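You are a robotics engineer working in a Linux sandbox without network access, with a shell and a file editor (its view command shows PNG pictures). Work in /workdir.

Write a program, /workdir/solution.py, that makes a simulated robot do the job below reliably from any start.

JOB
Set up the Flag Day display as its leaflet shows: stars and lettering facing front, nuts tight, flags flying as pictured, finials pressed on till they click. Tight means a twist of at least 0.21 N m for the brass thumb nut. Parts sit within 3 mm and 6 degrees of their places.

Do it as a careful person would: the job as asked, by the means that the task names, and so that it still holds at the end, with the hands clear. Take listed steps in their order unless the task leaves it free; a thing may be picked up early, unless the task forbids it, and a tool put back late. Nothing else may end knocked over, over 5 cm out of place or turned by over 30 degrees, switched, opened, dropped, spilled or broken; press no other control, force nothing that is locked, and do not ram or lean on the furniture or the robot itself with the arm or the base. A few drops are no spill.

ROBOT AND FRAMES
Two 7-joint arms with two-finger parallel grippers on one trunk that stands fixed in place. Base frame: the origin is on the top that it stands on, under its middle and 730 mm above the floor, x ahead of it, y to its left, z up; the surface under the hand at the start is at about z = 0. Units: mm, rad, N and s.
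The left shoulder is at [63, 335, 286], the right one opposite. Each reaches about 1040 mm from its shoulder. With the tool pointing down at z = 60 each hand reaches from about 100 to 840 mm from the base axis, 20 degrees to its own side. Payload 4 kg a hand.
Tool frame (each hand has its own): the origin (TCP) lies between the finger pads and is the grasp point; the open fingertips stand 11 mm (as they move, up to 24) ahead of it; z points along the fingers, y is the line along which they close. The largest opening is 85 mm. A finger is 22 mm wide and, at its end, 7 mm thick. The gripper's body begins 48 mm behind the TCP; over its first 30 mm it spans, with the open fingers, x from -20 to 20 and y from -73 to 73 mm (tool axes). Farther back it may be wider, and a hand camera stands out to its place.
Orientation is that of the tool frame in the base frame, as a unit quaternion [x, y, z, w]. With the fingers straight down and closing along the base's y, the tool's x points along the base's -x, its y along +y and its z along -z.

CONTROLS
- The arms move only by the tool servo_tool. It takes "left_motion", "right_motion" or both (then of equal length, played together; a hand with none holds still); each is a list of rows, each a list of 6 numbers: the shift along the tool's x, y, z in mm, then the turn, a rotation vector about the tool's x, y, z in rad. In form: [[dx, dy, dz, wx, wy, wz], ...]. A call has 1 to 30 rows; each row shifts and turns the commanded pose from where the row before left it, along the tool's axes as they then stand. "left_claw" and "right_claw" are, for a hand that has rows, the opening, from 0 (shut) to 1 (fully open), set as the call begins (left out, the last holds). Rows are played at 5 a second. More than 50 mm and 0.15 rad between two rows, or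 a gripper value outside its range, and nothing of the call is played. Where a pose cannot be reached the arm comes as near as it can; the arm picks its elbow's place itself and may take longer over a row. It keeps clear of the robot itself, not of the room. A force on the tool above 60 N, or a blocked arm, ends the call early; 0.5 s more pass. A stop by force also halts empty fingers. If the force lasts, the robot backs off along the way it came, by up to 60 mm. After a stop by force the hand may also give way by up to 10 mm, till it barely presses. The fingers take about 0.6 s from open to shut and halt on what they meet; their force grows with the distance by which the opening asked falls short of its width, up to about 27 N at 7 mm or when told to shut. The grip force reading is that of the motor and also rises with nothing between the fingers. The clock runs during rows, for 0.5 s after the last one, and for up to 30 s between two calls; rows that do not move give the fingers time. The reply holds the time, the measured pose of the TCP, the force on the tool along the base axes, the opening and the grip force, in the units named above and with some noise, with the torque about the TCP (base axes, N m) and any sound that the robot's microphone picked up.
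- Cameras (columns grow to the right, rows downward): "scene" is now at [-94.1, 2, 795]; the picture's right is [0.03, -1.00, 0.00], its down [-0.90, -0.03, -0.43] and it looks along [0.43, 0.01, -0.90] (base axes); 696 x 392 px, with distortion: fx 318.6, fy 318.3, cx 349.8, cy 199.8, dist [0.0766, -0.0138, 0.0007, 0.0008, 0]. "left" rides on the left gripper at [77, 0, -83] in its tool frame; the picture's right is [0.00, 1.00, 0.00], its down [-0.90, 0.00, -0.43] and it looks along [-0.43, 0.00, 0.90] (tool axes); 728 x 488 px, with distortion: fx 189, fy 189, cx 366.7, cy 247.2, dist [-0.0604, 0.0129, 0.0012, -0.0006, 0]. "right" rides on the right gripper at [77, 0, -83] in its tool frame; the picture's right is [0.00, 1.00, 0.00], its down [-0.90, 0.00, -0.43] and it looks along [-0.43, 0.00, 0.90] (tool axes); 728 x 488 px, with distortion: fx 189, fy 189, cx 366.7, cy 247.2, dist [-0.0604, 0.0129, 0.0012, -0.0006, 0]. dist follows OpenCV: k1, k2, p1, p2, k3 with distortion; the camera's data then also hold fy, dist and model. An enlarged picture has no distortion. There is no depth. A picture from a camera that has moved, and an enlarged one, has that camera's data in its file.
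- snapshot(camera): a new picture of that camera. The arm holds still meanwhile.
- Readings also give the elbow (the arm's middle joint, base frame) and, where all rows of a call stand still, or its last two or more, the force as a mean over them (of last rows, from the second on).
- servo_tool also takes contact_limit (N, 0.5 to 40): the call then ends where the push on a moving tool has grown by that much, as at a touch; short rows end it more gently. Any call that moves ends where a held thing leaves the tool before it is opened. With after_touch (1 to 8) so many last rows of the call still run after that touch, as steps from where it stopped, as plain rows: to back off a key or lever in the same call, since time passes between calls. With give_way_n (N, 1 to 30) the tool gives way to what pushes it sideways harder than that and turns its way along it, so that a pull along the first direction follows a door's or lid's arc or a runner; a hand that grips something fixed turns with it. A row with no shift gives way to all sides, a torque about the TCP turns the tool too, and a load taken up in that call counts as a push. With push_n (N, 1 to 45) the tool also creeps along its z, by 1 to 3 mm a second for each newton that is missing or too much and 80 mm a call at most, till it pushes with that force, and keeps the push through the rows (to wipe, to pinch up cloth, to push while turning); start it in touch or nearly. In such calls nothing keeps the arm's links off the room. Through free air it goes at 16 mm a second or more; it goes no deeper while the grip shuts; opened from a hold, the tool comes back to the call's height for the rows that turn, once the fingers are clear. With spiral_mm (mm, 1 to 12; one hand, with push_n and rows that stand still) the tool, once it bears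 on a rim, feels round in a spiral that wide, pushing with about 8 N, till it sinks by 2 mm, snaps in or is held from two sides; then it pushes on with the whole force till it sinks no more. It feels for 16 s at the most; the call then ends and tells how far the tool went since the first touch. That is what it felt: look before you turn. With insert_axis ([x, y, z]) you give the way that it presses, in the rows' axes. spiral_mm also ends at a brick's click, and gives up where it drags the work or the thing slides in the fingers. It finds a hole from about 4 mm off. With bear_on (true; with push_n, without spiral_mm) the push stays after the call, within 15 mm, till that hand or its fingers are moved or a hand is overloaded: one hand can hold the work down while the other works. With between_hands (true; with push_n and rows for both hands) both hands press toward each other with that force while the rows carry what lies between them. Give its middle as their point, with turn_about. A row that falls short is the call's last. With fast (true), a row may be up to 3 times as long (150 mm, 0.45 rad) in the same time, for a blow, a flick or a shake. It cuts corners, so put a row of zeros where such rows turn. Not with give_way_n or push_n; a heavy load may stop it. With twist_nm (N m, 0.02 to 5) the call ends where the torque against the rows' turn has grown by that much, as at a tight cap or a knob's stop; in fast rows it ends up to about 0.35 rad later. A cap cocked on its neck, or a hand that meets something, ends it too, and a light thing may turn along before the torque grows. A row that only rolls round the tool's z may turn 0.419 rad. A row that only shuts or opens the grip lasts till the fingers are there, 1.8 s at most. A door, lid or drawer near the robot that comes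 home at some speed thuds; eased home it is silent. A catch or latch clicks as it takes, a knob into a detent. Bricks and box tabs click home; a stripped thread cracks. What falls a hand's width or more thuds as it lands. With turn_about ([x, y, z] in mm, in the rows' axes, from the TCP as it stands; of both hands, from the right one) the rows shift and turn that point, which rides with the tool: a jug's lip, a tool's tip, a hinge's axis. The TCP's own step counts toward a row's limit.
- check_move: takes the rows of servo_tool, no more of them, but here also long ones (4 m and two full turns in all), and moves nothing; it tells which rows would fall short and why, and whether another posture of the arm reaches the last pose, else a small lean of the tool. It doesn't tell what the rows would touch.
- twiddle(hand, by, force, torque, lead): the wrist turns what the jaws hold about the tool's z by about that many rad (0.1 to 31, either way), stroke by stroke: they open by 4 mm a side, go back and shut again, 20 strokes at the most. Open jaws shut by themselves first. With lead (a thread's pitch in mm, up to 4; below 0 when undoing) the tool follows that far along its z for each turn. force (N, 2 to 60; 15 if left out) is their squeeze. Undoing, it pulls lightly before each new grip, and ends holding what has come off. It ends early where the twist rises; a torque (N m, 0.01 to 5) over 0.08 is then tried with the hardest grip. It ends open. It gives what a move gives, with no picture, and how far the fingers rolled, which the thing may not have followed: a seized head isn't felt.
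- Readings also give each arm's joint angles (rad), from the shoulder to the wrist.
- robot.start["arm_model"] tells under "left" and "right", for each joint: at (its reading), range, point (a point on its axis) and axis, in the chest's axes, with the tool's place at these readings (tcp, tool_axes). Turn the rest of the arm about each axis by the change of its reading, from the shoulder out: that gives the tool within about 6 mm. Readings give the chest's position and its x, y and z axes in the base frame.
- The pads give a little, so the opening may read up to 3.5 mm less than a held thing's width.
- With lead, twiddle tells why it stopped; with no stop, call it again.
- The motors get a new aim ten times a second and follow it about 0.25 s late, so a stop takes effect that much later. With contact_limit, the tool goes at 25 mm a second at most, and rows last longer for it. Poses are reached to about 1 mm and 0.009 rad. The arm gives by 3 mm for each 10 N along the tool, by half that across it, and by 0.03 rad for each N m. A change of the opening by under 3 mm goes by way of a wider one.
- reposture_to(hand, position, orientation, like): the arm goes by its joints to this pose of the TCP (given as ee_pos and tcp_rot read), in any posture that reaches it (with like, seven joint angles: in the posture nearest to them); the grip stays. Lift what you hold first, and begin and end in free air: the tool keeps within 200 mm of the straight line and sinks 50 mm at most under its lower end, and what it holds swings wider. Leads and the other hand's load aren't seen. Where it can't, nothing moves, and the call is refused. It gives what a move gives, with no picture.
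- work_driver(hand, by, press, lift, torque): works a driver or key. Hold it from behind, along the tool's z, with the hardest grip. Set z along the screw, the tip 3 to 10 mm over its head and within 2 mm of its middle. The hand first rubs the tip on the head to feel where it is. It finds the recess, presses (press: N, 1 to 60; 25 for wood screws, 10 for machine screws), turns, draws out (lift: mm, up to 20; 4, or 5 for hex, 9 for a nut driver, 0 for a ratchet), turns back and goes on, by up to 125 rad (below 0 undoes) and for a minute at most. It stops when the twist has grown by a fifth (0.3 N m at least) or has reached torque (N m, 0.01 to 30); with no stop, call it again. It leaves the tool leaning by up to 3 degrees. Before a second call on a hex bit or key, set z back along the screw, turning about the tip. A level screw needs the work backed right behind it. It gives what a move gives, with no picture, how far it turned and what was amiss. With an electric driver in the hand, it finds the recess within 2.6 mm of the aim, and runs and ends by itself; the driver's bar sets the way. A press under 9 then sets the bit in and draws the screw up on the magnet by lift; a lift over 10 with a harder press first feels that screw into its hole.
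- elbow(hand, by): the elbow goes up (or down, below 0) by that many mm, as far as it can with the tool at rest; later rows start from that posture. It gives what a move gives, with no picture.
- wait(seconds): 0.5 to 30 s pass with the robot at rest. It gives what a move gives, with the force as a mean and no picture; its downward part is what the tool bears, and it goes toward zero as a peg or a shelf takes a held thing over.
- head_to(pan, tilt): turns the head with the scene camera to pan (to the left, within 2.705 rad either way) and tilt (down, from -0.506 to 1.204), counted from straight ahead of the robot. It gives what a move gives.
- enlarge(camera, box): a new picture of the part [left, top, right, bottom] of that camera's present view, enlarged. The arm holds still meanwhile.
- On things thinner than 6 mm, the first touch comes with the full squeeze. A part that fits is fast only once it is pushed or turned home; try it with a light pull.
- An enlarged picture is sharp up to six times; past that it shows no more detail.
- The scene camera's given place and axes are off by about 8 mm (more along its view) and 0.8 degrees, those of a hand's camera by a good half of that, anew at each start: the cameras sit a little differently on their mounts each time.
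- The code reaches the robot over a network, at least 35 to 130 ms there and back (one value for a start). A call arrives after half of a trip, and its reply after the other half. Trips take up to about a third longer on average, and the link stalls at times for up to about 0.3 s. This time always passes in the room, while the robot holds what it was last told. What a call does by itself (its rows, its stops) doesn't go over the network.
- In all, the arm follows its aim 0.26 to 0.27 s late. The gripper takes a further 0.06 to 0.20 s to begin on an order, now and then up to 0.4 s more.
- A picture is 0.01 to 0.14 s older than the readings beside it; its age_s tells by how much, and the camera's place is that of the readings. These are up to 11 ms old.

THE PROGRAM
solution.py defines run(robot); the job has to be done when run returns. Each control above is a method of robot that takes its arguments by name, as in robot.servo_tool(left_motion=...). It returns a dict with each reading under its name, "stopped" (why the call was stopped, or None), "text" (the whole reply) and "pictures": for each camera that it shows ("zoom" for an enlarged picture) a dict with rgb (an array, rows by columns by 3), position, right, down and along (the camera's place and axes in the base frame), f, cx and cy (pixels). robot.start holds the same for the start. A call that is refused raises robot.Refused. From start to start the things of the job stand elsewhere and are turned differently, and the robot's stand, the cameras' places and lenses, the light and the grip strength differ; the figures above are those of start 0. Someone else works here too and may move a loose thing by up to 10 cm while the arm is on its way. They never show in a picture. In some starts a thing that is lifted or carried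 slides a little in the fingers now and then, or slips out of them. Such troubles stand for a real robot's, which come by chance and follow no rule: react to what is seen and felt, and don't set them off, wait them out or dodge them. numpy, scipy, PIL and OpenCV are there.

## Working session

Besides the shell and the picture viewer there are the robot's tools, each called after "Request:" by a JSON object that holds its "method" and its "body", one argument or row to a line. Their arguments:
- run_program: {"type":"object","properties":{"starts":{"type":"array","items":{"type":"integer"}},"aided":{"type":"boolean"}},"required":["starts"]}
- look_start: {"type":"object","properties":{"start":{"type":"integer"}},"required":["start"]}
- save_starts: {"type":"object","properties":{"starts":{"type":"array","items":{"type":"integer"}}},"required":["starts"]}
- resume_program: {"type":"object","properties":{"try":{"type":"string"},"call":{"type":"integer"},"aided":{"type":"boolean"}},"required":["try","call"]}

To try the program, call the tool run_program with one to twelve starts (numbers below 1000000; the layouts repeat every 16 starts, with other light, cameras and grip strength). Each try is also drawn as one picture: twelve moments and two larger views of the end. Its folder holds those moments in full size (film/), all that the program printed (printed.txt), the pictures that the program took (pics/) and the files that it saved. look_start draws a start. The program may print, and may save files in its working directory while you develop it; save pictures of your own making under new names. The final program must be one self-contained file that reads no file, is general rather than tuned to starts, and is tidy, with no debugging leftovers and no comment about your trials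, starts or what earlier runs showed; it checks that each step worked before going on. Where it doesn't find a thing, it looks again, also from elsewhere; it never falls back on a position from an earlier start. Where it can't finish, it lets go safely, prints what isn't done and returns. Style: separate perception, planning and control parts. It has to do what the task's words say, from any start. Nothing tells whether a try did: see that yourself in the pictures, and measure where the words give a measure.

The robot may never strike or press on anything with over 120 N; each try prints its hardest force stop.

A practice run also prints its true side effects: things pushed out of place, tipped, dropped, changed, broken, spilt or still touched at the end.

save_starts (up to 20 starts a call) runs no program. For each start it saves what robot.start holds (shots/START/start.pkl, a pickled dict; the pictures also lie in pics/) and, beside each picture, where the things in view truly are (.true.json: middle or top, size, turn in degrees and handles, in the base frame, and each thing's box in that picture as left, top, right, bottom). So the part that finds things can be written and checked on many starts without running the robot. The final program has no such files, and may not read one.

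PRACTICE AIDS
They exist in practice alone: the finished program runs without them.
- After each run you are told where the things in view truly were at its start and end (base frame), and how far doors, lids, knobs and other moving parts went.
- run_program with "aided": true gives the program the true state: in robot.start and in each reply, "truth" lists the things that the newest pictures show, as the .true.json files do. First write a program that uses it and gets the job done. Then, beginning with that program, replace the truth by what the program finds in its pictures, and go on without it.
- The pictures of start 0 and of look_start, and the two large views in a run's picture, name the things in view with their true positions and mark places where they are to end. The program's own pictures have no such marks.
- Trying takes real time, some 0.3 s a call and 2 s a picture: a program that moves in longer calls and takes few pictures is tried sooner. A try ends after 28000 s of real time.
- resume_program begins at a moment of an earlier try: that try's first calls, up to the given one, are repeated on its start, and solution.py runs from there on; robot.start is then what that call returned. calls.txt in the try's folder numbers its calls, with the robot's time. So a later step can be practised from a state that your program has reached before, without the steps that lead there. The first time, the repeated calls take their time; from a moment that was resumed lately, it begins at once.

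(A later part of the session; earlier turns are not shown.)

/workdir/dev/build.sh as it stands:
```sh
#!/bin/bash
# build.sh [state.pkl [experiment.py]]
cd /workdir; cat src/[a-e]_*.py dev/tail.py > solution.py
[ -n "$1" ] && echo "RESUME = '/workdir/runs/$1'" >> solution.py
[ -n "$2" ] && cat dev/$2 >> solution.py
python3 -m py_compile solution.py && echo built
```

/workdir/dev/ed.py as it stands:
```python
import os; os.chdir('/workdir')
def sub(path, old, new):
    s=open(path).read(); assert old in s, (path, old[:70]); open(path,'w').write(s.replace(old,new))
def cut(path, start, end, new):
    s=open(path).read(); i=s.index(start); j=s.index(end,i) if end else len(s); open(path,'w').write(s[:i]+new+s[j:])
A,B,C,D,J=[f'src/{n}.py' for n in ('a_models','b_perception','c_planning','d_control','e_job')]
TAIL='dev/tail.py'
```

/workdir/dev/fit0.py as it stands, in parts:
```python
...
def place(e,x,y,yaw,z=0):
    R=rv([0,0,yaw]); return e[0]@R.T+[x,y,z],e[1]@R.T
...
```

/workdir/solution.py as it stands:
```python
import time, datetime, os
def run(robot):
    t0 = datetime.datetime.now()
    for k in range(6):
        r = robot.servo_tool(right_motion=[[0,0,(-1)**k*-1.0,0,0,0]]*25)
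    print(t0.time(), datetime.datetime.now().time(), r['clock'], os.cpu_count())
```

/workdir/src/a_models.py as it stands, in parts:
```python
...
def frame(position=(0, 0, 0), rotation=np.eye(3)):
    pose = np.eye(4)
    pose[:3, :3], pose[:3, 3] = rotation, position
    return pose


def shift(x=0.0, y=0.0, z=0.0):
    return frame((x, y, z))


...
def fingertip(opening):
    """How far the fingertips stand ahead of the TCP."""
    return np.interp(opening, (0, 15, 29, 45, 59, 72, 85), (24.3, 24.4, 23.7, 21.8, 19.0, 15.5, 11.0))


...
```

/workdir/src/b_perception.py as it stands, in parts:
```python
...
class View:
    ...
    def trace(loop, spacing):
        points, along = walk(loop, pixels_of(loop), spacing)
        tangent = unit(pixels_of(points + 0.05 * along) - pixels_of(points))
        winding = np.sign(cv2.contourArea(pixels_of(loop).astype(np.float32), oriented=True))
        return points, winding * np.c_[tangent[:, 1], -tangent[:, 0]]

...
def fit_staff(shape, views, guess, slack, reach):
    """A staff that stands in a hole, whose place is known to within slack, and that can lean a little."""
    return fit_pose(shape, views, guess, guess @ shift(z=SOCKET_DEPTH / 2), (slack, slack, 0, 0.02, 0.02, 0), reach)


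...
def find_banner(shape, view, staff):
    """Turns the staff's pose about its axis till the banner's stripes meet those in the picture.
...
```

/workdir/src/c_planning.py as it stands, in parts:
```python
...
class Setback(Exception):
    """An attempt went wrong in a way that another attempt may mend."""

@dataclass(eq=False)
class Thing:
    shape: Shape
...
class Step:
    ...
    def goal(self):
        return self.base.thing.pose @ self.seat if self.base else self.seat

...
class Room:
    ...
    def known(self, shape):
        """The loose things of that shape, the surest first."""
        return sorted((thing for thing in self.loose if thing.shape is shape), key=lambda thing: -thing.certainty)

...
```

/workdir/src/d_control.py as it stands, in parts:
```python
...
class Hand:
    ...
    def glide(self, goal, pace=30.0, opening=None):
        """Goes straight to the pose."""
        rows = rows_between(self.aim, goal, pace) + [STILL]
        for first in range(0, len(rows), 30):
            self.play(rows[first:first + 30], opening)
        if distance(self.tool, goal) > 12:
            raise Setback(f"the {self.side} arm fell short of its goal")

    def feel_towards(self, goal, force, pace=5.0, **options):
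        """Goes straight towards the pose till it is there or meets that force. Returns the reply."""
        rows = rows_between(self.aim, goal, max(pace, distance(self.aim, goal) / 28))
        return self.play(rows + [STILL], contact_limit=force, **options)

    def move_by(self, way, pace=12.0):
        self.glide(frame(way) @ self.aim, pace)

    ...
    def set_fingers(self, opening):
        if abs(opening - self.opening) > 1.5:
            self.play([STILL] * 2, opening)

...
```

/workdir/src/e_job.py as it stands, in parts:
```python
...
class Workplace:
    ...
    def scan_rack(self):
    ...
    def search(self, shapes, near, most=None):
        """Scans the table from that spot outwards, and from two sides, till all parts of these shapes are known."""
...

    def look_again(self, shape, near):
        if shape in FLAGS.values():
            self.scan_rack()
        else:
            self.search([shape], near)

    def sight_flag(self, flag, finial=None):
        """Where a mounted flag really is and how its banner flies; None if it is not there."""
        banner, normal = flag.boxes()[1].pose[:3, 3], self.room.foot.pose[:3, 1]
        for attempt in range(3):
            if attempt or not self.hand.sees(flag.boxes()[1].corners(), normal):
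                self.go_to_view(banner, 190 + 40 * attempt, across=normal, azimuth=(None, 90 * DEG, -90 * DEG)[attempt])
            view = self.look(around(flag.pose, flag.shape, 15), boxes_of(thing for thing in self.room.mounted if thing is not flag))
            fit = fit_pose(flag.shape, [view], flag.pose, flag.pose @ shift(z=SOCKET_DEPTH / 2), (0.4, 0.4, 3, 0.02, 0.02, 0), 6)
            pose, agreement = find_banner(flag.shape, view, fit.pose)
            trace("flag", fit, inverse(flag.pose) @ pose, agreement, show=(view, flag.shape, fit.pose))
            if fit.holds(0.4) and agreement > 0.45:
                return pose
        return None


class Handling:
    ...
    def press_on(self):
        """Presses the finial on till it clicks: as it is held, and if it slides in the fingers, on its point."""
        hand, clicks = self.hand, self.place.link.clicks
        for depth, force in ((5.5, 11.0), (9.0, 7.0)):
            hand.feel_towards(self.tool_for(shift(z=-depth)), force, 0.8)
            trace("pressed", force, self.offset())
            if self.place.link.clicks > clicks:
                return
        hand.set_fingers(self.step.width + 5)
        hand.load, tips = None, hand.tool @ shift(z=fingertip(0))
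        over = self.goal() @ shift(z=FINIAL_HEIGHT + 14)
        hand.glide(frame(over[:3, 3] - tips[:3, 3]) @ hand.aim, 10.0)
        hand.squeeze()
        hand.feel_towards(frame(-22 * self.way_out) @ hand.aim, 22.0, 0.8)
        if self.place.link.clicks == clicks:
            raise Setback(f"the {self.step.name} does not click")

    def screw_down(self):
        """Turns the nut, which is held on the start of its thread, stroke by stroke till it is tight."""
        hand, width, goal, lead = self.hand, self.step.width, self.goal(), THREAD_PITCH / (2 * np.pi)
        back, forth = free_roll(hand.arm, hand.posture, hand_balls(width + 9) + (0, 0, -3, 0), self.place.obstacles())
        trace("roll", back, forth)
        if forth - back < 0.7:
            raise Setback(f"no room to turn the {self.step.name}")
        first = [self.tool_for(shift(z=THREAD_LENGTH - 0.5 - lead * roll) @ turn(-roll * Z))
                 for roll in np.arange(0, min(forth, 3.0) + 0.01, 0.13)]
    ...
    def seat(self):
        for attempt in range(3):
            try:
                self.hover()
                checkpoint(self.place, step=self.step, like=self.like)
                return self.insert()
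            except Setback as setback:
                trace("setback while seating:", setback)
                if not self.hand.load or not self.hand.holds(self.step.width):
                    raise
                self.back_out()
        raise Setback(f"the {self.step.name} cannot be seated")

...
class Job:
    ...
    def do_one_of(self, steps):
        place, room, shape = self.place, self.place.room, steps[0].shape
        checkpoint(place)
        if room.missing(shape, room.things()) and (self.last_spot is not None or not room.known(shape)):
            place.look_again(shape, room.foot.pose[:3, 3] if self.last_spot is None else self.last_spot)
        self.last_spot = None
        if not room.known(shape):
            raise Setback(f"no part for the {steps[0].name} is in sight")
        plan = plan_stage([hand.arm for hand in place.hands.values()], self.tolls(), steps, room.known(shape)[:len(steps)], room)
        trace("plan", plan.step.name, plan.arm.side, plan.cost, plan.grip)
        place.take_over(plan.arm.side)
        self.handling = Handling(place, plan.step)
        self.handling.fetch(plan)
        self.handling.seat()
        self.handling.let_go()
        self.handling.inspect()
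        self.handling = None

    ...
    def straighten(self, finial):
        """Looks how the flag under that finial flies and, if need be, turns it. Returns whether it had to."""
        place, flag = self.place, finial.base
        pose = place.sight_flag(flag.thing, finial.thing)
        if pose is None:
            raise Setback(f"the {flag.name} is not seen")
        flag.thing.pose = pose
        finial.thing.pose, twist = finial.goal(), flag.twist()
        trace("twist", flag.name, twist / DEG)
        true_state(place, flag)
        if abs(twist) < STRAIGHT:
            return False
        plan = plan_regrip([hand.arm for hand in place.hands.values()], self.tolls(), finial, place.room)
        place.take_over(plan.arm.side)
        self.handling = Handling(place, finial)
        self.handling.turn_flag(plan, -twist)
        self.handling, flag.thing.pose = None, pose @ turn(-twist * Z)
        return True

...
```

Request:
{"method": "run_program", "body": {
  "starts": [0,3,7,16,19,23]
}}

```text
start 0: the program ran to its end; ended at 34 s after 6 calls; force stops 0; side effects: none; picture: runs/029_start0/film.png
truly, at the start (base frame, mm): cast iron foot middle [348.0, -69.0, 27.0], turned -102.0 degrees; red plinth middle [265.0, 150.0, 6.0], turned -8.0 degrees; starred arch middle [235.0, 265.0, 32.0], turned 169.0 degrees; red-staffed tin flag middle [223.0, -399.0, 84.0], turned -66.0 degrees; blue-staffed tin flag middle [326.0, -353.0, 91.0], turned -66.0 degrees; white-staffed tin flag middle [428.0, -307.0, 99.0], turned -66.0 degrees; blue-staffed tin flag middle [377.0, -330.0, 91.0], turned -66.0 degrees; red-staffed tin flag middle [274.0, -376.0, 84.0], turned -66.0 degrees; flag day plaque middle [482.0, -39.0, 26.0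], turned -79.0 degrees; gilt finial middle [220.0, 73.0, 17.0], turned -150.0 degrees; gilt finial middle [184.0, -49.0, 17.0], turned 157.0 degrees; gilt finial middle [206.0, 6.0, 17.0], turned 161.0 degrees; gilt finial middle [202.0, -91.0, 17.0], turned 179.0 degrees; gilt finial middle [230.0, -45.0, 17.0], turned -150.0 degrees; brass thumb nut middle [490.0, 74.0, 7.0], turned -176.0 degrees; brass thumb nut middle [487.0, -169.0, 7.0], turned -169.0 degrees
truly, at the end (base frame, mm): cast iron foot middle [348.0, -69.0, 27.0], turned -102.0 degrees; red plinth middle [265.0, 150.0, 6.0], turned -8.0 degrees; starred arch middle [235.0, 265.0, 32.0], turned 169.0 degrees; red-staffed tin flag middle [223.0, -399.0, 84.0], turned -66.0 degrees; blue-staffed tin flag middle [326.0, -353.0, 91.0], turned -66.0 degrees; white-staffed tin flag middle [428.0, -307.0, 99.0], turned -66.0 degrees; blue-staffed tin flag middle [377.0, -330.0, 91.0], turned -66.0 degrees; red-staffed tin flag middle [274.0, -376.0, 84.0], turned -66.0 degrees; flag day plaque middle [482.0, -39.0, 26.0], turned -79.0 degrees; gilt finial middle [220.0, 73.0, 17.0], turned -150.0 degrees; gilt finial middle [184.0, -49.0, 17.0], turned 157.0 degrees; gilt finial middle [206.0, 6.0, 17.0], turned 161.0 degrees; gilt finial middle [202.0, -91.0, 17.0], turned 179.0 degrees; gilt finial middle [230.0, -45.0, 17.0], turned -150.0 degrees; brass thumb nut middle [490.0, 74.0, 7.0], turned -176.0 degrees; brass thumb nut middle [487.0, -169.0, 7.0], turned -169.0 degrees
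03:41:53.376617 03:42:13.116377 33.7 2

start 3: the program ran to its end; ended at 34 s after 6 calls; force stops 0; side effects: none; picture: runs/029_start3/film.png
truly, at the start (base frame, mm): cast iron foot middle [225.0, 39.0, 27.0], turned -93.0 degrees; red plinth middle [255.0, 252.0, 6.0], turned 1.0 degrees; starred arch middle [288.0, 327.0, 32.0], turned -1.0 degrees; red-staffed tin flag middle [141.0, -184.0, 84.0], turned -106.0 degrees; blue-staffed tin flag middle [249.0, -215.0, 91.0], turned -106.0 degrees; white-staffed tin flag middle [357.0, -245.0, 99.0], turned -106.0 degrees; blue-staffed tin flag middle [303.0, -230.0, 91.0], turned -106.0 degrees; red-staffed tin flag middle [195.0, -200.0, 84.0], turned -106.0 degrees; flag day plaque middle [330.0, 82.0, 26.0], turned -90.0 degrees; gilt finial middle [107.0, 164.0, 17.0], turned 87.0 degrees; gilt finial middle [91.0, 47.0, 17.0], turned 167.0 degrees; gilt finial middle [104.0, 120.0, 17.0], turned 145.0 degrees; gilt finial middle [129.0, 50.0, 17.0], turned 173.0 degrees; gilt finial middle [132.0, 7.0, 17.0], turned -167.0 degrees; brass thumb nut middle [377.0, 181.0, 7.0], turned 148.0 degrees; brass thumb nut middle [389.0, 82.0, 7.0], turned -172.0 degrees
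truly, at the end (base frame, mm): cast iron foot middle [225.0, 39.0, 27.0], turned -93.0 degrees; red plinth middle [255.0, 252.0, 6.0], turned 1.0 degrees; starred arch middle [288.0, 327.0, 32.0], turned -1.0 degrees; red-staffed tin flag middle [141.0, -184.0, 84.0], turned -106.0 degrees; blue-staffed tin flag middle [249.0, -215.0, 91.0], turned -106.0 degrees; white-staffed tin flag middle [357.0, -245.0, 99.0], turned -106.0 degrees; blue-staffed tin flag middle [303.0, -230.0, 91.0], turned -106.0 degrees; red-staffed tin flag middle [195.0, -200.0, 84.0], turned -106.0 degrees; flag day plaque middle [330.0, 82.0, 26.0], turned -90.0 degrees; gilt finial middle [107.0, 164.0, 17.0], turned 87.0 degrees; gilt finial middle [91.0, 47.0, 17.0], turned 167.0 degrees; gilt finial middle [104.0, 120.0, 17.0], turned 145.0 degrees; gilt finial middle [129.0, 50.0, 17.0], turned 173.0 degrees; gilt finial middle [132.0, 7.0, 17.0], turned -167.0 degrees; brass thumb nut middle [377.0, 181.0, 7.0], turned 148.0 degrees; brass thumb nut middle [389.0, 82.0, 7.0], turned -172.0 degrees
03:41:34.906987 03:41:59.196372 33.6 2

start 7: the program ran to its end; ended at 34 s after 6 calls; force stops 0; side effects: none; picture: runs/029_start7/film.png
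truly, at the start (base frame, mm): cast iron foot middle [343.0, -369.0, 27.0], turned -100.0 degrees; red plinth middle [327.0, -101.0, 6.0], turned -3.0 degrees; starred arch middle [186.0, 33.0, 32.0], turned 12.0 degrees; red-staffed tin flag middle [214.0, -668.0, 84.0], turned -82.0 degrees; blue-staffed tin flag middle [325.0, -652.0, 91.0], turned -82.0 degrees; white-staffed tin flag middle [436.0, -636.0, 99.0], turned -82.0 degrees; blue-staffed tin flag middle [381.0, -644.0, 91.0], turned -82.0 degrees; red-staffed tin flag middle [270.0, -660.0, 84.0], turned -82.0 degrees; flag day plaque middle [473.0, -314.0, 26.0], turned -94.0 degrees; gilt finial middle [287.0, -208.0, 17.0], turned -154.0 degrees; gilt finial middle [350.0, -166.0, 17.0], turned -172.0 degrees; gilt finial middle [238.0, -348.0, 17.0], turned -162.0 degrees; gilt finial middle [197.0, -385.0, 17.0], turned -9.0 degrees; gilt finial middle [243.0, -482.0, 17.0], turned 168.0 degrees; brass thumb nut middle [480.0, -196.0, 7.0], turned -58.0 degrees; brass thumb nut middle [458.0, -469.0, 7.0], turned -178.0 degrees
truly, at the end (base frame, mm): cast iron foot middle [343.0, -369.0, 27.0], turned -100.0 degrees; red plinth middle [327.0, -101.0, 6.0], turned -3.0 degrees; starred arch middle [186.0, 33.0, 32.0], turned 12.0 degrees; red-staffed tin flag middle [214.0, -668.0, 84.0], turned -82.0 degrees; blue-staffed tin flag middle [325.0, -652.0, 91.0], turned -82.0 degrees; white-staffed tin flag middle [436.0, -636.0, 99.0], turned -82.0 degrees; blue-staffed tin flag middle [381.0, -644.0, 91.0], turned -82.0 degrees; red-staffed tin flag middle [270.0, -660.0, 84.0], turned -82.0 degrees; flag day plaque middle [473.0, -314.0, 26.0], turned -94.0 degrees; gilt finial middle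 [287.0, -208.0, 17.0], turned -154.0 degrees; gilt finial middle [350.0, -166.0, 17.0], turned -172.0 degrees; gilt finial middle [238.0, -348.0, 17.0], turned -162.0 degrees; gilt finial middle [197.0, -385.0, 17.0], turned -9.0 degrees; gilt finial middle [243.0, -482.0, 17.0], turned 168.0 degrees; brass thumb nut middle [480.0, -196.0, 7.0], turned -58.0 degrees; brass thumb nut middle [458.0, -469.0, 7.0], turned -178.0 degrees
03:41:34.658218 03:41:56.039272 33.7 2

start 16: the program ran to its end; ended at 34 s after 6 calls; force stops 0; side effects: none; picture: runs/029_start16/film.png
truly, at the start (base frame, mm): cast iron foot middle [348.0, -69.0, 27.0], turned -102.0 degrees; red plinth middle [265.0, 150.0, 6.0], turned -8.0 degrees; starred arch middle [235.0, 265.0, 32.0], turned 169.0 degrees; red-staffed tin flag middle [223.0, -399.0, 84.0], turned -66.0 degrees; blue-staffed tin flag middle [326.0, -353.0, 91.0], turned -66.0 degrees; white-staffed tin flag middle [428.0, -307.0, 99.0], turned -66.0 degrees; blue-staffed tin flag middle [377.0, -330.0, 91.0], turned -66.0 degrees; red-staffed tin flag middle [274.0, -376.0, 84.0], turned -66.0 degrees; flag day plaque middle [482.0, -39.0, 26.0], turned -79.0 degrees; gilt finial middle [220.0, 73.0, 17.0], turned -150.0 degrees; gilt finial middle [184.0, -49.0, 17.0], turned 157.0 degrees; gilt finial middle [206.0, 6.0, 17.0], turned 161.0 degrees; gilt finial middle [202.0, -91.0, 17.0], turned 179.0 degrees; gilt finial middle [230.0, -45.0, 17.0], turned -150.0 degrees; brass thumb nut middle [490.0, 74.0, 7.0], turned -176.0 degrees; brass thumb nut middle [487.0, -169.0, 7.0], turned -169.0 degrees
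truly, at the end (base frame, mm): cast iron foot middle [348.0, -69.0, 27.0], turned -102.0 degrees; red plinth middle [265.0, 150.0, 6.0], turned -8.0 degrees; starred arch middle [235.0, 265.0, 32.0], turned 169.0 degrees; red-staffed tin flag middle [223.0, -399.0, 84.0], turned -66.0 degrees; blue-staffed tin flag middle [326.0, -353.0, 91.0], turned -66.0 degrees; white-staffed tin flag middle [428.0, -307.0, 99.0], turned -66.0 degrees; blue-staffed tin flag middle [377.0, -330.0, 91.0], turned -66.0 degrees; red-staffed tin flag middle [274.0, -376.0, 84.0], turned -66.0 degrees; flag day plaque middle [482.0, -39.0, 26.0], turned -79.0 degrees; gilt finial middle [220.0, 73.0, 17.0], turned -150.0 degrees; gilt finial middle [184.0, -49.0, 17.0], turned 157.0 degrees; gilt finial middle [206.0, 6.0, 17.0], turned 161.0 degrees; gilt finial middle [202.0, -91.0, 17.0], turned 179.0 degrees; gilt finial middle [230.0, -45.0, 17.0], turned -150.0 degrees; brass thumb nut middle [490.0, 74.0, 7.0], turned -176.0 degrees; brass thumb nut middle [487.0, -169.0, 7.0], turned -169.0 degrees
03:41:34.828589 03:41:56.570285 33.6 2

start 19: the program ran to its end; ended at 34 s after 6 calls; force stops 0; side effects: none; picture: runs/029_start19/film.png
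truly, at the start (base frame, mm): cast iron foot middle [225.0, 39.0, 27.0], turned -93.0 degrees; red plinth middle [255.0, 252.0, 6.0], turned 1.0 degrees; starred arch middle [288.0, 327.0, 32.0], turned -1.0 degrees; red-staffed tin flag middle [141.0, -184.0, 84.0], turned -106.0 degrees; blue-staffed tin flag middle [249.0, -215.0, 91.0], turned -106.0 degrees; white-staffed tin flag middle [357.0, -245.0, 99.0], turned -106.0 degrees; blue-staffed tin flag middle [303.0, -230.0, 91.0], turned -106.0 degrees; red-staffed tin flag middle [195.0, -200.0, 84.0], turned -106.0 degrees; flag day plaque middle [330.0, 82.0, 26.0], turned -90.0 degrees; gilt finial middle [107.0, 164.0, 17.0], turned 87.0 degrees; gilt finial middle [91.0, 47.0, 17.0], turned 167.0 degrees; gilt finial middle [104.0, 120.0, 17.0], turned 145.0 degrees; gilt finial middle [129.0, 50.0, 17.0], turned 173.0 degrees; gilt finial middle [132.0, 7.0, 17.0], turned -167.0 degrees; brass thumb nut middle [377.0, 181.0, 7.0], turned 148.0 degrees; brass thumb nut middle [389.0, 82.0, 7.0], turned -172.0 degrees
truly, at the end (base frame, mm): cast iron foot middle [225.0, 39.0, 27.0], turned -93.0 degrees; red plinth middle [255.0, 252.0, 6.0], turned 1.0 degrees; starred arch middle [288.0, 327.0, 32.0], turned -1.0 degrees; red-staffed tin flag middle [141.0, -184.0, 84.0], turned -106.0 degrees; blue-staffed tin flag middle [249.0, -215.0, 91.0], turned -106.0 degrees; white-staffed tin flag middle [357.0, -245.0, 99.0], turned -106.0 degrees; blue-staffed tin flag middle [303.0, -230.0, 91.0], turned -106.0 degrees; red-staffed tin flag middle [195.0, -200.0, 84.0], turned -106.0 degrees; flag day plaque middle [330.0, 82.0, 26.0], turned -90.0 degrees; gilt finial middle [107.0, 164.0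, 17.0], turned 87.0 degrees; gilt finial middle [91.0, 47.0, 17.0], turned 167.0 degrees; gilt finial middle [104.0, 120.0, 17.0], turned 145.0 degrees; gilt finial middle [129.0, 50.0, 17.0], turned 173.0 degrees; gilt finial middle [132.0, 7.0, 17.0], turned -167.0 degrees; brass thumb nut middle [377.0, 181.0, 7.0], turned 148.0 degrees; brass thumb nut middle [389.0, 82.0, 7.0], turned -172.0 degrees
03:41:34.630816 03:41:57.096818 33.5 2

start 23: the program ran to its end; ended at 34 s after 6 calls; force stops 0; side effects: none; picture: runs/029_start23/film.png
truly, at the start (base frame, mm): cast iron foot middle [343.0, -369.0, 27.0], turned -100.0 degrees; red plinth middle [327.0, -101.0, 6.0], turned -3.0 degrees; starred arch middle [186.0, 33.0, 32.0], turned 12.0 degrees; red-staffed tin flag middle [214.0, -668.0, 84.0], turned -82.0 degrees; blue-staffed tin flag middle [325.0, -652.0, 91.0], turned -82.0 degrees; white-staffed tin flag middle [436.0, -636.0, 99.0], turned -82.0 degrees; blue-staffed tin flag middle [381.0, -644.0, 91.0], turned -82.0 degrees; red-staffed tin flag middle [270.0, -660.0, 84.0], turned -82.0 degrees; flag day plaque middle [473.0, -314.0, 26.0], turned -94.0 degrees; gilt finial middle [287.0, -208.0, 17.0], turned -154.0 degrees; gilt finial middle [350.0, -166.0, 17.0], turned -172.0 degrees; gilt finial middle [238.0, -348.0, 17.0], turned -162.0 degrees; gilt finial middle [197.0, -385.0, 17.0], turned -9.0 degrees; gilt finial middle [243.0, -482.0, 17.0], turned 168.0 degrees; brass thumb nut middle [480.0, -196.0, 7.0], turned -58.0 degrees; brass thumb nut middle [458.0, -469.0, 7.0], turned -178.0 degrees
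truly, at the end (base frame, mm): cast iron foot middle [343.0, -369.0, 27.0], turned -100.0 degrees; red plinth middle [327.0, -101.0, 6.0], turned -3.0 degrees; starred arch middle [186.0, 33.0, 32.0], turned 12.0 degrees; red-staffed tin flag middle [214.0, -668.0, 84.0], turned -82.0 degrees; blue-staffed tin flag middle [325.0, -652.0, 91.0], turned -82.0 degrees; white-staffed tin flag middle [436.0, -636.0, 99.0], turned -82.0 degrees; blue-staffed tin flag middle [381.0, -644.0, 91.0], turned -82.0 degrees; red-staffed tin flag middle [270.0, -660.0, 84.0], turned -82.0 degrees; flag day plaque middle [473.0, -314.0, 26.0], turned -94.0 degrees; gilt finial middle [287.0, -208.0, 17.0], turned -154.0 degrees; gilt finial middle [350.0, -166.0, 17.0], turned -172.0 degrees; gilt finial middle [238.0, -348.0, 17.0], turned -162.0 degrees; gilt finial middle [197.0, -385.0, 17.0], turned -9.0 degrees; gilt finial middle [243.0, -482.0, 17.0], turned 168.0 degrees; brass thumb nut middle [480.0, -196.0, 7.0], turned -58.0 degrees; brass thumb nut middle [458.0, -469.0, 7.0], turned -178.0 degrees
03:41:50.917858 03:42:10.513648 33.8 2
```

```bash
cd /workdir/dev && cat > e1.py <<'E'
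from ed import *
cut(J,'''        hand.set_fingers(self.step.width + 5)
        hand.load, tips = None''','''    def screw_down''','''        hand.set_fingers(self.step.width + 5)
        hand.load = None
        for force in (16.0, 26.0):
            tips, over = hand.aim @ shift(z=fingertip(4)), self.goal() @ shift(z=FINIAL_HEIGHT + 12)
            hand.glide(frame(over[:3, 3] - tips[:3, 3]) @ hand.aim, 10.0)
            hand.set_fingers(4.0)
            hand.feel_towards(frame(-26 * self.way_out) @ hand.aim, force, 0.9)
            if self.place.link.clicks > clicks:
                return hand.move_by(12 * self.way_out)
        raise Setback(f"the {self.step.name} does not click")

''')
sub(J,'''            pose, agreement = find_banner(flag.shape, view, fit.pose)
''','''            if abs(fit.values[2]) < 3:
                fit = fit_staff(flag.shape, [view], flag.pose, 0.4, 6)
            pose, agreement = find_banner(flag.shape, view, fit.pose)
''')
sub(J,"def sight_flag(self, flag, finial=None):","def sight_flag(self, flag):")
sub(J,"place.sight_flag(flag.thing, finial.thing)","place.sight_flag(flag.thing)")
sub(J,'''    def look_again(self, shape, near):
        if shape in FLAGS.values():
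            self.scan_rack()
        else:
            self.search([shape], near)
''','''    def look_again(self, shape, near):
        """Looks for a missing part: near that spot, and everywhere if there is no other one to go on with."""
        if shape in FLAGS.values():
            self.scan_rack()
        else:
            self.search([shape], near, most=2 if self.room.known(shape) else None)
''')
sub(J,'''            raise Setback(f"no part for the {steps[0].name} is in sight")''','''            raise DeadEnd(f"no part for the {steps[0].name} is to be found")''')
sub(C,'''@dataclass(eq=False)
class Thing:''','''class DeadEnd(Exception):
    """The job cannot be finished."""


@dataclass(eq=False)
class Thing:''')
sub(J,"    except Setback as setback:\n        print(f\"Stopped, because {setback}.","    except (Setback, DeadEnd) as reason:\n        trace('STOPPED', reason)\n        print(f\"Stopped, because {reason}.")
E
python3 e1.py; cd ..; dev/build.sh; grep -n "Trouble\|trouble" -r runs/028_start0/printed.txt
```

```text
built
```

Request:
{"method": "run_program", "body": {
  "starts": [1,2,4,5],
  "aided": true
}}

```text
start 1: the program ran to its end; ended at 984 s after 431 calls; force stops 0; side effects: none; picture: runs/030_start1/film.png
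truly, at the start (base frame, mm): cast iron foot middle [364.0, -44.0, 27.0], turned -87.0 degrees; red plinth middle [283.0, 315.0, 6.0], turned 9.0 degrees; starred arch middle [253.0, 184.0, 32.0], turned -15.0 degrees; red-staffed tin flag middle [274.0, -316.0, 84.0], turned -82.0 degrees; blue-staffed tin flag middle [385.0, -301.0, 91.0], turned -82.0 degrees; white-staffed tin flag middle [496.0, -286.0, 99.0], turned -82.0 degrees; blue-staffed tin flag middle [440.0, -293.0, 91.0], turned -82.0 degrees; red-staffed tin flag middle [329.0, -308.0, 84.0], turned -82.0 degrees; flag day plaque middle [515.0, -45.0, 26.0], turned -95.0 degrees; gilt finial middle [268.0, 32.0, 17.0], turned 163.0 degrees; gilt finial middle [265.0, -27.0, 17.0], turned 166.0 degrees; gilt finial middle [179.0, -69.0, 17.0], turned -30.0 degrees; gilt finial middle [251.0, -107.0, 17.0], turned 21.0 degrees; gilt finial middle [201.0, -107.0, 17.0], turned 152.0 degrees; brass thumb nut middle [414.0, 132.0, 7.0], turned -163.0 degrees; brass thumb nut middle [469.0, -142.0, 7.0], turned 163.0 degrees
truly, at the end (base frame, mm): cast iron foot middle [364.0, -45.0, 27.0], turned -87.0 degrees; red plinth middle [376.0, -44.0, 24.0], turned 93.0 degrees; starred arch middle [376.0, -44.0, 62.0], turned -87.0 degrees; red-staffed tin flag middle [370.0, -147.0, 80.0], turned -84.0 degrees; blue-staffed tin flag middle [381.0, -123.0, 122.0], turned -88.0 degrees; white-staffed tin flag middle [395.0, -82.0, 153.0], turned -86.0 degrees; blue-staffed tin flag middle [374.0, 36.0, 122.0], turned 94.0 degrees; red-staffed tin flag middle [356.0, 58.0, 80.0], turned 93.0 degrees; flag day plaque middle [324.0, -46.0, 27.0], turned -87.0 degrees; gilt finial middle [372.0, -180.0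, 164.0], turned 93.0 degrees; gilt finial middle [384.0, -125.0, 219.0], turned 107.0 degrees; gilt finial middle [353.0, 91.0, 164.0], turned 93.0 degrees; gilt finial middle [393.0, -48.0, 250.0], turned -50.0 degrees; gilt finial middle [377.0, 38.0, 219.0], turned -75.0 degrees; brass thumb nut middle [371.0, 54.0, 51.0], turned -174.0 degrees; brass thumb nut middle [381.0, -142.0, 51.0], turned 123.0 degrees

start 2: the program ran to its end; ended at 599 s after 274 calls; force stops 0; side effects: fan flag4 is still touched; picture: runs/030_start2/film.png
truly, at the start (base frame, mm): cast iron foot middle [348.0, -67.0, 27.0], turned -87.0 degrees; red plinth middle [360.0, 150.0, 6.0], turned 0.0 degrees; starred arch middle [273.0, 284.0, 32.0], turned -32.0 degrees; red-staffed tin flag middle [215.0, -335.0, 84.0], turned -89.0 degrees; blue-staffed tin flag middle [327.0, -333.0, 91.0], turned -89.0 degrees; white-staffed tin flag middle [439.0, -332.0, 99.0], turned -89.0 degrees; blue-staffed tin flag middle [383.0, -333.0, 91.0], turned -89.0 degrees; red-staffed tin flag middle [271.0, -334.0, 84.0], turned -89.0 degrees; flag day plaque middle [471.0, -27.0, 26.0], turned -98.0 degrees; gilt finial middle [189.0, 16.0, 17.0], turned 155.0 degrees; gilt finial middle [195.0, -51.0, 17.0], turned -175.0 degrees; gilt finial middle [251.0, 39.0, 17.0], turned -58.0 degrees; gilt finial middle [251.0, -36.0, 17.0], turned 178.0 degrees; gilt finial middle [220.0, -162.0, 17.0], turned 153.0 degrees; brass thumb nut middle [485.0, 84.0, 7.0], turned -160.0 degrees; brass thumb nut middle [478.0, -146.0, 7.0], turned 154.0 degrees
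truly, at the end (base frame, mm): cast iron foot middle [347.0, -67.0, 27.0], turned -87.0 degrees; red plinth middle [359.0, -68.0, 24.0], turned 93.0 degrees; starred arch middle [360.0, -66.0, 62.0], turned -87.0 degrees; red-staffed tin flag middle [215.0, -335.0, 84.0], turned -89.0 degrees; blue-staffed tin flag middle [365.0, -146.0, 122.0], turned -86.0 degrees; white-staffed tin flag middle [377.0, -105.0, 153.0], turned -85.0 degrees; blue-staffed tin flag middle [385.0, -330.0, 115.0], turned -89.0 degrees; red-staffed tin flag middle [271.0, -334.0, 84.0], turned -89.0 degrees; flag day plaque middle [307.0, -70.0, 27.0], turned -87.0 degrees; gilt finial middle [189.0, 16.0, 17.0], turned 155.0 degrees; gilt finial middle [195.0, -51.0, 17.0], turned -175.0 degrees; gilt finial middle [251.0, 39.0, 17.0], turned -58.0 degrees; gilt finial middle [251.0, -36.0, 17.0], turned 178.0 degrees; gilt finial middle [220.0, -162.0, 17.0], turned 153.0 degrees; brass thumb nut middle [364.0, -165.0, 51.0], turned 33.0 degrees; brass thumb nut middle [355.0, 31.0, 51.0], turned 89.0 degrees
Stopped, because the left blue flag does not go in. Not done: left blue flag, right red flag, left red flag, finial of the left red flag, finial of the right red flag, finial of the left blue flag, finial of the right blue flag, finial of the white flag.

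start 4: the program ran to its end; ended at 624 s after 278 calls; force stops 0; side effects: none; picture: runs/030_start4/film.png
truly, at the start (base frame, mm): cast iron foot middle [346.0, -57.0, 27.0], turned 81.0 degrees; red plinth middle [414.0, 185.0, 6.0], turned -3.0 degrees; starred arch middle [367.0, 286.0, 32.0], turned 8.0 degrees; red-staffed tin flag middle [257.0, -318.0, 84.0], turned -87.0 degrees; blue-staffed tin flag middle [368.0, -312.0, 91.0], turned -87.0 degrees; white-staffed tin flag middle [480.0, -305.0, 99.0], turned -87.0 degrees; blue-staffed tin flag middle [424.0, -308.0, 91.0], turned -87.0 degrees; red-staffed tin flag middle [313.0, -314.0, 84.0], turned -87.0 degrees; flag day plaque middle [477.0, -24.0, 26.0], turned -96.0 degrees; gilt finial middle [332.0, 124.0, 17.0], turned 178.0 degrees; gilt finial middle [199.0, -106.0, 17.0], turned 165.0 degrees; gilt finial middle [214.0, 40.0, 17.0], turned -157.0 degrees; gilt finial middle [238.0, -102.0, 17.0], turned -171.0 degrees; gilt finial middle [209.0, -166.0, 17.0], turned -148.0 degrees; brass thumb nut middle [471.0, 71.0, 7.0], turned -165.0 degrees; brass thumb nut middle [491.0, -123.0, 7.0], turned 154.0 degrees
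truly, at the end (base frame, mm): cast iron foot middle [345.0, -57.0, 27.0], turned 81.0 degrees; red plinth middle [333.0, -56.0, 24.0], turned 81.0 degrees; starred arch middle [334.0, -56.0, 62.0], turned 81.0 degrees; red-staffed tin flag middle [257.0, -318.0, 84.0], turned -87.0 degrees; blue-staffed tin flag middle [319.0, -134.0, 122.0], turned -102.0 degrees; white-staffed tin flag middle [328.0, -16.0, 153.0], turned 77.0 degrees; blue-staffed tin flag middle [346.0, 22.0, 122.0], turned 82.0 degrees; red-staffed tin flag middle [332.0, -160.0, 81.0], turned -99.0 degrees; flag day plaque middle [385.0, -63.0, 27.0], turned 81.0 degrees; gilt finial middle [332.0, 124.0, 17.0], turned 178.0 degrees; gilt finial middle [199.0, -106.0, 17.0], turned 165.0 degrees; gilt finial middle [214.0, 40.0, 17.0], turned -157.0 degrees; gilt finial middle [238.0, -102.0, 17.0], turned -171.0 degrees; gilt finial middle [209.0, -166.0, 17.0], turned -148.0 degrees; brass thumb nut middle [318.0, -152.0, 51.0], turned 113.0 degrees; brass thumb nut middle [349.0, 41.0, 51.0], turned 117.0 degrees
Stopped, because no way to take a part for the right red flag and seat it. Not done: right red flag, finial of the left red flag, finial of the right red flag, finial of the left blue flag, finial of the right blue flag, finial of the white flag.

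start 5: the program ran to its end; ended at 1055 s after 478 calls; force stops 0; side effects: none; picture: runs/030_start5/film.png
truly, at the start (base frame, mm): cast iron foot middle [354.0, -58.0, 27.0], turned -100.0 degrees; red plinth middle [314.0, 149.0, 6.0], turned -2.0 degrees; starred arch middle [372.0, 261.0, 32.0], turned -19.0 degrees; red-staffed tin flag middle [261.0, -322.0, 84.0], turned -92.0 degrees; blue-staffed tin flag middle [373.0, -326.0, 91.0], turned -92.0 degrees; white-staffed tin flag middle [485.0, -329.0, 99.0], turned -92.0 degrees; blue-staffed tin flag middle [429.0, -327.0, 91.0], turned -92.0 degrees; red-staffed tin flag middle [317.0, -324.0, 84.0], turned -92.0 degrees; flag day plaque middle [482.0, -24.0, 26.0], turned -71.0 degrees; gilt finial middle [160.0, -27.0, 17.0], turned -171.0 degrees; gilt finial middle [195.0, 27.0, 17.0], turned 168.0 degrees; gilt finial middle [207.0, -30.0, 17.0], turned -178.0 degrees; gilt finial middle [192.0, -90.0, 17.0], turned -164.0 degrees; gilt finial middle [326.0, -221.0, 17.0], turned 180.0 degrees; brass thumb nut middle [475.0, 108.0, 7.0], turned -176.0 degrees; brass thumb nut middle [468.0, -156.0, 7.0], turned 35.0 degrees
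truly, at the end (base frame, mm): cast iron foot middle [353.0, -58.0, 27.0], turned -100.0 degrees; red plinth middle [366.0, -60.0, 24.0], turned 80.0 degrees; starred arch middle [365.0, -59.0, 62.0], turned -100.0 degrees; red-staffed tin flag middle [364.0, 45.0, 81.0], turned 84.0 degrees; blue-staffed tin flag middle [377.0, 19.0, 122.0], turned 80.0 degrees; white-staffed tin flag middle [376.0, -101.0, 153.0], turned -95.0 degrees; blue-staffed tin flag middle [355.0, -138.0, 122.0], turned -96.0 degrees; red-staffed tin flag middle [332.0, -158.0, 80.0], turned -102.0 degrees; flag day plaque middle [314.0, -51.0, 27.0], turned -100.0 degrees; gilt finial middle [328.0, -191.0, 164.0], turned 129.0 degrees; gilt finial middle [355.0, -141.0, 219.0], turned 88.0 degrees; gilt finial middle [377.0, 21.0, 219.0], turned -66.0 degrees; gilt finial middle [379.0, -67.0, 250.0], turned -156.0 degrees; gilt finial middle [326.0, -247.0, 17.0], turned 178.0 degrees; brass thumb nut middle [349.0, -157.0, 51.0], turned -3.0 degrees; brass thumb nut middle [382.0, 36.0, 51.0], turned 36.0 degrees
Stopped, because no way to take a part for the finial of the left red flag and seat it. Not done: finial of the left red flag.
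```

```bash
cd /workdir; cat > dev/sum.sh <<'E'
#!/bin/bash
# sum.sh RUNPREFIX : a short account of each try
for d in /workdir/runs/$1_*; do echo "== $(basename $d) $(tail -1 $d/log.txt)"
awk '/^[0-9]+ /{n=$1} /^\* plan /{if(p)printf "%s:%d ",p,k; p=$3 $4 $5; sub(/right$|left$|[0-9.]+$/,"",p); p=substr($0,8); sub(/ <.*/,"",p); gsub(/finial of the/,"F",p); gsub(/ flag/,"",p); gsub(/left/,"l",p); gsub(/right/,"r",p); gsub(/ /,"_",p); k=0} /^\* enter/{k++} /SETBACK|setback|STOPPED|MISPLACED|REFUSED|Error|heard=(thud|[^s])|left the|leaves|searched in hand/{printf "\n   !%s %s\n", n, substr($0,1,170)} /^\* twist /{printf "t%s ", $NF} END{printf "%s:%d\n",p,k}' $d/log.txt; done
E
chmod +x dev/sum.sh; dev/sum.sh 030
```

```text
== 030_start1 END real 1165 s
plinth_r_0.37:1 
   !51 51 servo  3r[0.39 -0.15 -59.1] r t120 p[253.1 185.5 113.7] F[0.4 0.0 -0.1] w0.0 g32  row 3 (right hand): the held thing left the tool; the commanded pose is now the measu

   !51 * setback while seating: the right arm was stopped: stopped in row 3 (right hand): the held thing left the tool; the commanded pose is now the measured one

   !51 * SETBACK the right arm was stopped: stopped in row 3 (right hand): the held thing left the tool; the commanded pose is now the measured one
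arch_r_0.08:0 arch_r_0.08:1 l_nut_r_0.54:1 r_nut_r_0.07:1 plaque_r_1.11:1 white_r_0.08:1 r_blue_r_0.20:1 l_blue_r_0.13:1 r_red_r_1.01:4 l_red_r_0.75:1 F_l_red_r_0.41:1 F_r_red_r_0.13:1 F_l_blue_r_0.12:1 F_r_blue_r_0.09:1 t-1.00 t2.11 t-11.94 t3.61 t2.07 t-1.00 t2.11 t-0.02 t-0.00 t2.07 F_white_r_0.09:1
== 030_start2 END real 708 s
plinth_r_0.37:1 arch_r_0.07:1 l_nut_r_0.10:2 r_nut_r_0.15:1 plaque_r_1.04:1 white_r_0.08:1 r_blue_r_0.22:1 
   !242 REFUSED reposture_to {'hand': 'right', 'position': [360.55988958084384, 186.93459980481833, 604.4635308035272], 'like': [1.0394331560617645, 0.23796280747412044, 0.002258

   !242 * setback while seating: reposture_to was refused: it found no way there; nothing moved

   !242 REFUSED reposture_to {'hand': 'right', 'position': [363.5258415197285, 182.97521724251885, 605.5696804615848], 'like': [1.0318593912919733, 0.23428875653553058, 0.0022582

   !242 * setback while seating: reposture_to was refused: it found no way there; nothing moved

   !242 REFUSED reposture_to {'hand': 'right', 'position': [363.5258415197285, 182.97521724251885, 605.5696804615848], 'like': [1.0318593912919733, 0.23428875653553058, 0.0022582

   !242 * setback while seating: reposture_to was refused: it found no way there; nothing moved

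   !242 * SETBACK the left blue flag cannot be seated

   !271 * STOPPED the left blue flag does not go in
l_blue_r_0.13:24
== 030_start4 END real 739 s
plinth_r_0.37:1 arch_r_0.05:1 l_nut_r_0.18:1 r_nut_r_0.08:1 plaque_r_1.07:1 
   !217 * MISPLACED <-1.35 0.36 0.04 | 0.46 1.83 -6.00>
white_r_0.12:1 r_blue_r_1.17:1 l_blue_r_0.10:1 
   !276 * SETBACK no way to take a part for the right red flag and seat it

   !276 * SETBACK no way to take a part for the right red flag and seat it

   !276 * SETBACK no way to take a part for the right red flag and seat it

   !276 * SETBACK no way to take a part for the right red flag and seat it

   !276 * SETBACK no way to take a part for the right red flag and seat it

   !276 * SETBACK no way to take a part for the right red flag and seat it

   !276 * STOPPED no way to take a part for the right red flag and seat it
l_red_r_0.69:1
== 030_start5 END real 1239 s

   !58 * setback while seating: the plinth does not come home
plinth_r_0.36:3 arch_r_0.07:1 l_nut_r_0.07:2 
   !161 * setback while seating: the right nut is not on its stud

   !161 * SETBACK the right nut is not on its stud
r_nut_r_0.12:1 
   !171 * SETBACK the fingers met something on their way to the part for the right nut
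r_nut_r_1.05:0 
   !182 * SETBACK the fingers met something on their way to the part for the right nut
r_nut_r_0.89:0 r_nut_r_1.17:4 plaque_r_1.06:1 white_r_0.07:1 r_blue_r_0.16:1 l_blue_r_0.17:1 r_red_r_0.68:1 l_red_r_0.94:1 F_r_red_r_0.22:2 F_l_blue_r_0.12:1 F_r_blue_r_0.03:1 
   !433 * searched in hand <2.51 0.52 -2.15 | -0.57 1.56 -0.05> fit[sup 0.62/0.55 n 46 v [-4.91  0.64 -3.96] mr [-10.4  28.    0.4] sd [1.07 0.1  0.66]] @o062

   !439 * searched in hand <-2.24 -0.24 -0.09 | 0.05 -2.65 -0.08> fit[sup 0.65/0.58 n 51 v [-2.85 -0.25 -0.33] mr [  0.6 -46.8  -0. ] sd [0.57 0.07 0.35]] @o065

   !464 * setback while seating: the finial of the white flag does not go in

   !476 * SETBACK no way to take a part for the finial of the left red flag and seat it

   !476 * SETBACK no way to take a part for the finial of the left red flag and seat it

   !476 * SETBACK no way to take a part for the finial of the left red flag and seat it

   !476 * SETBACK no way to take a part for the finial of the left red flag and seat it

   !476 * SETBACK no way to take a part for the finial of the left red flag and seat it

   !476 * SETBACK no way to take a part for the finial of the left red flag and seat it

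   !476 * STOPPED no way to take a part for the finial of the left red flag and seat it
F_white_r_0.08:25
```

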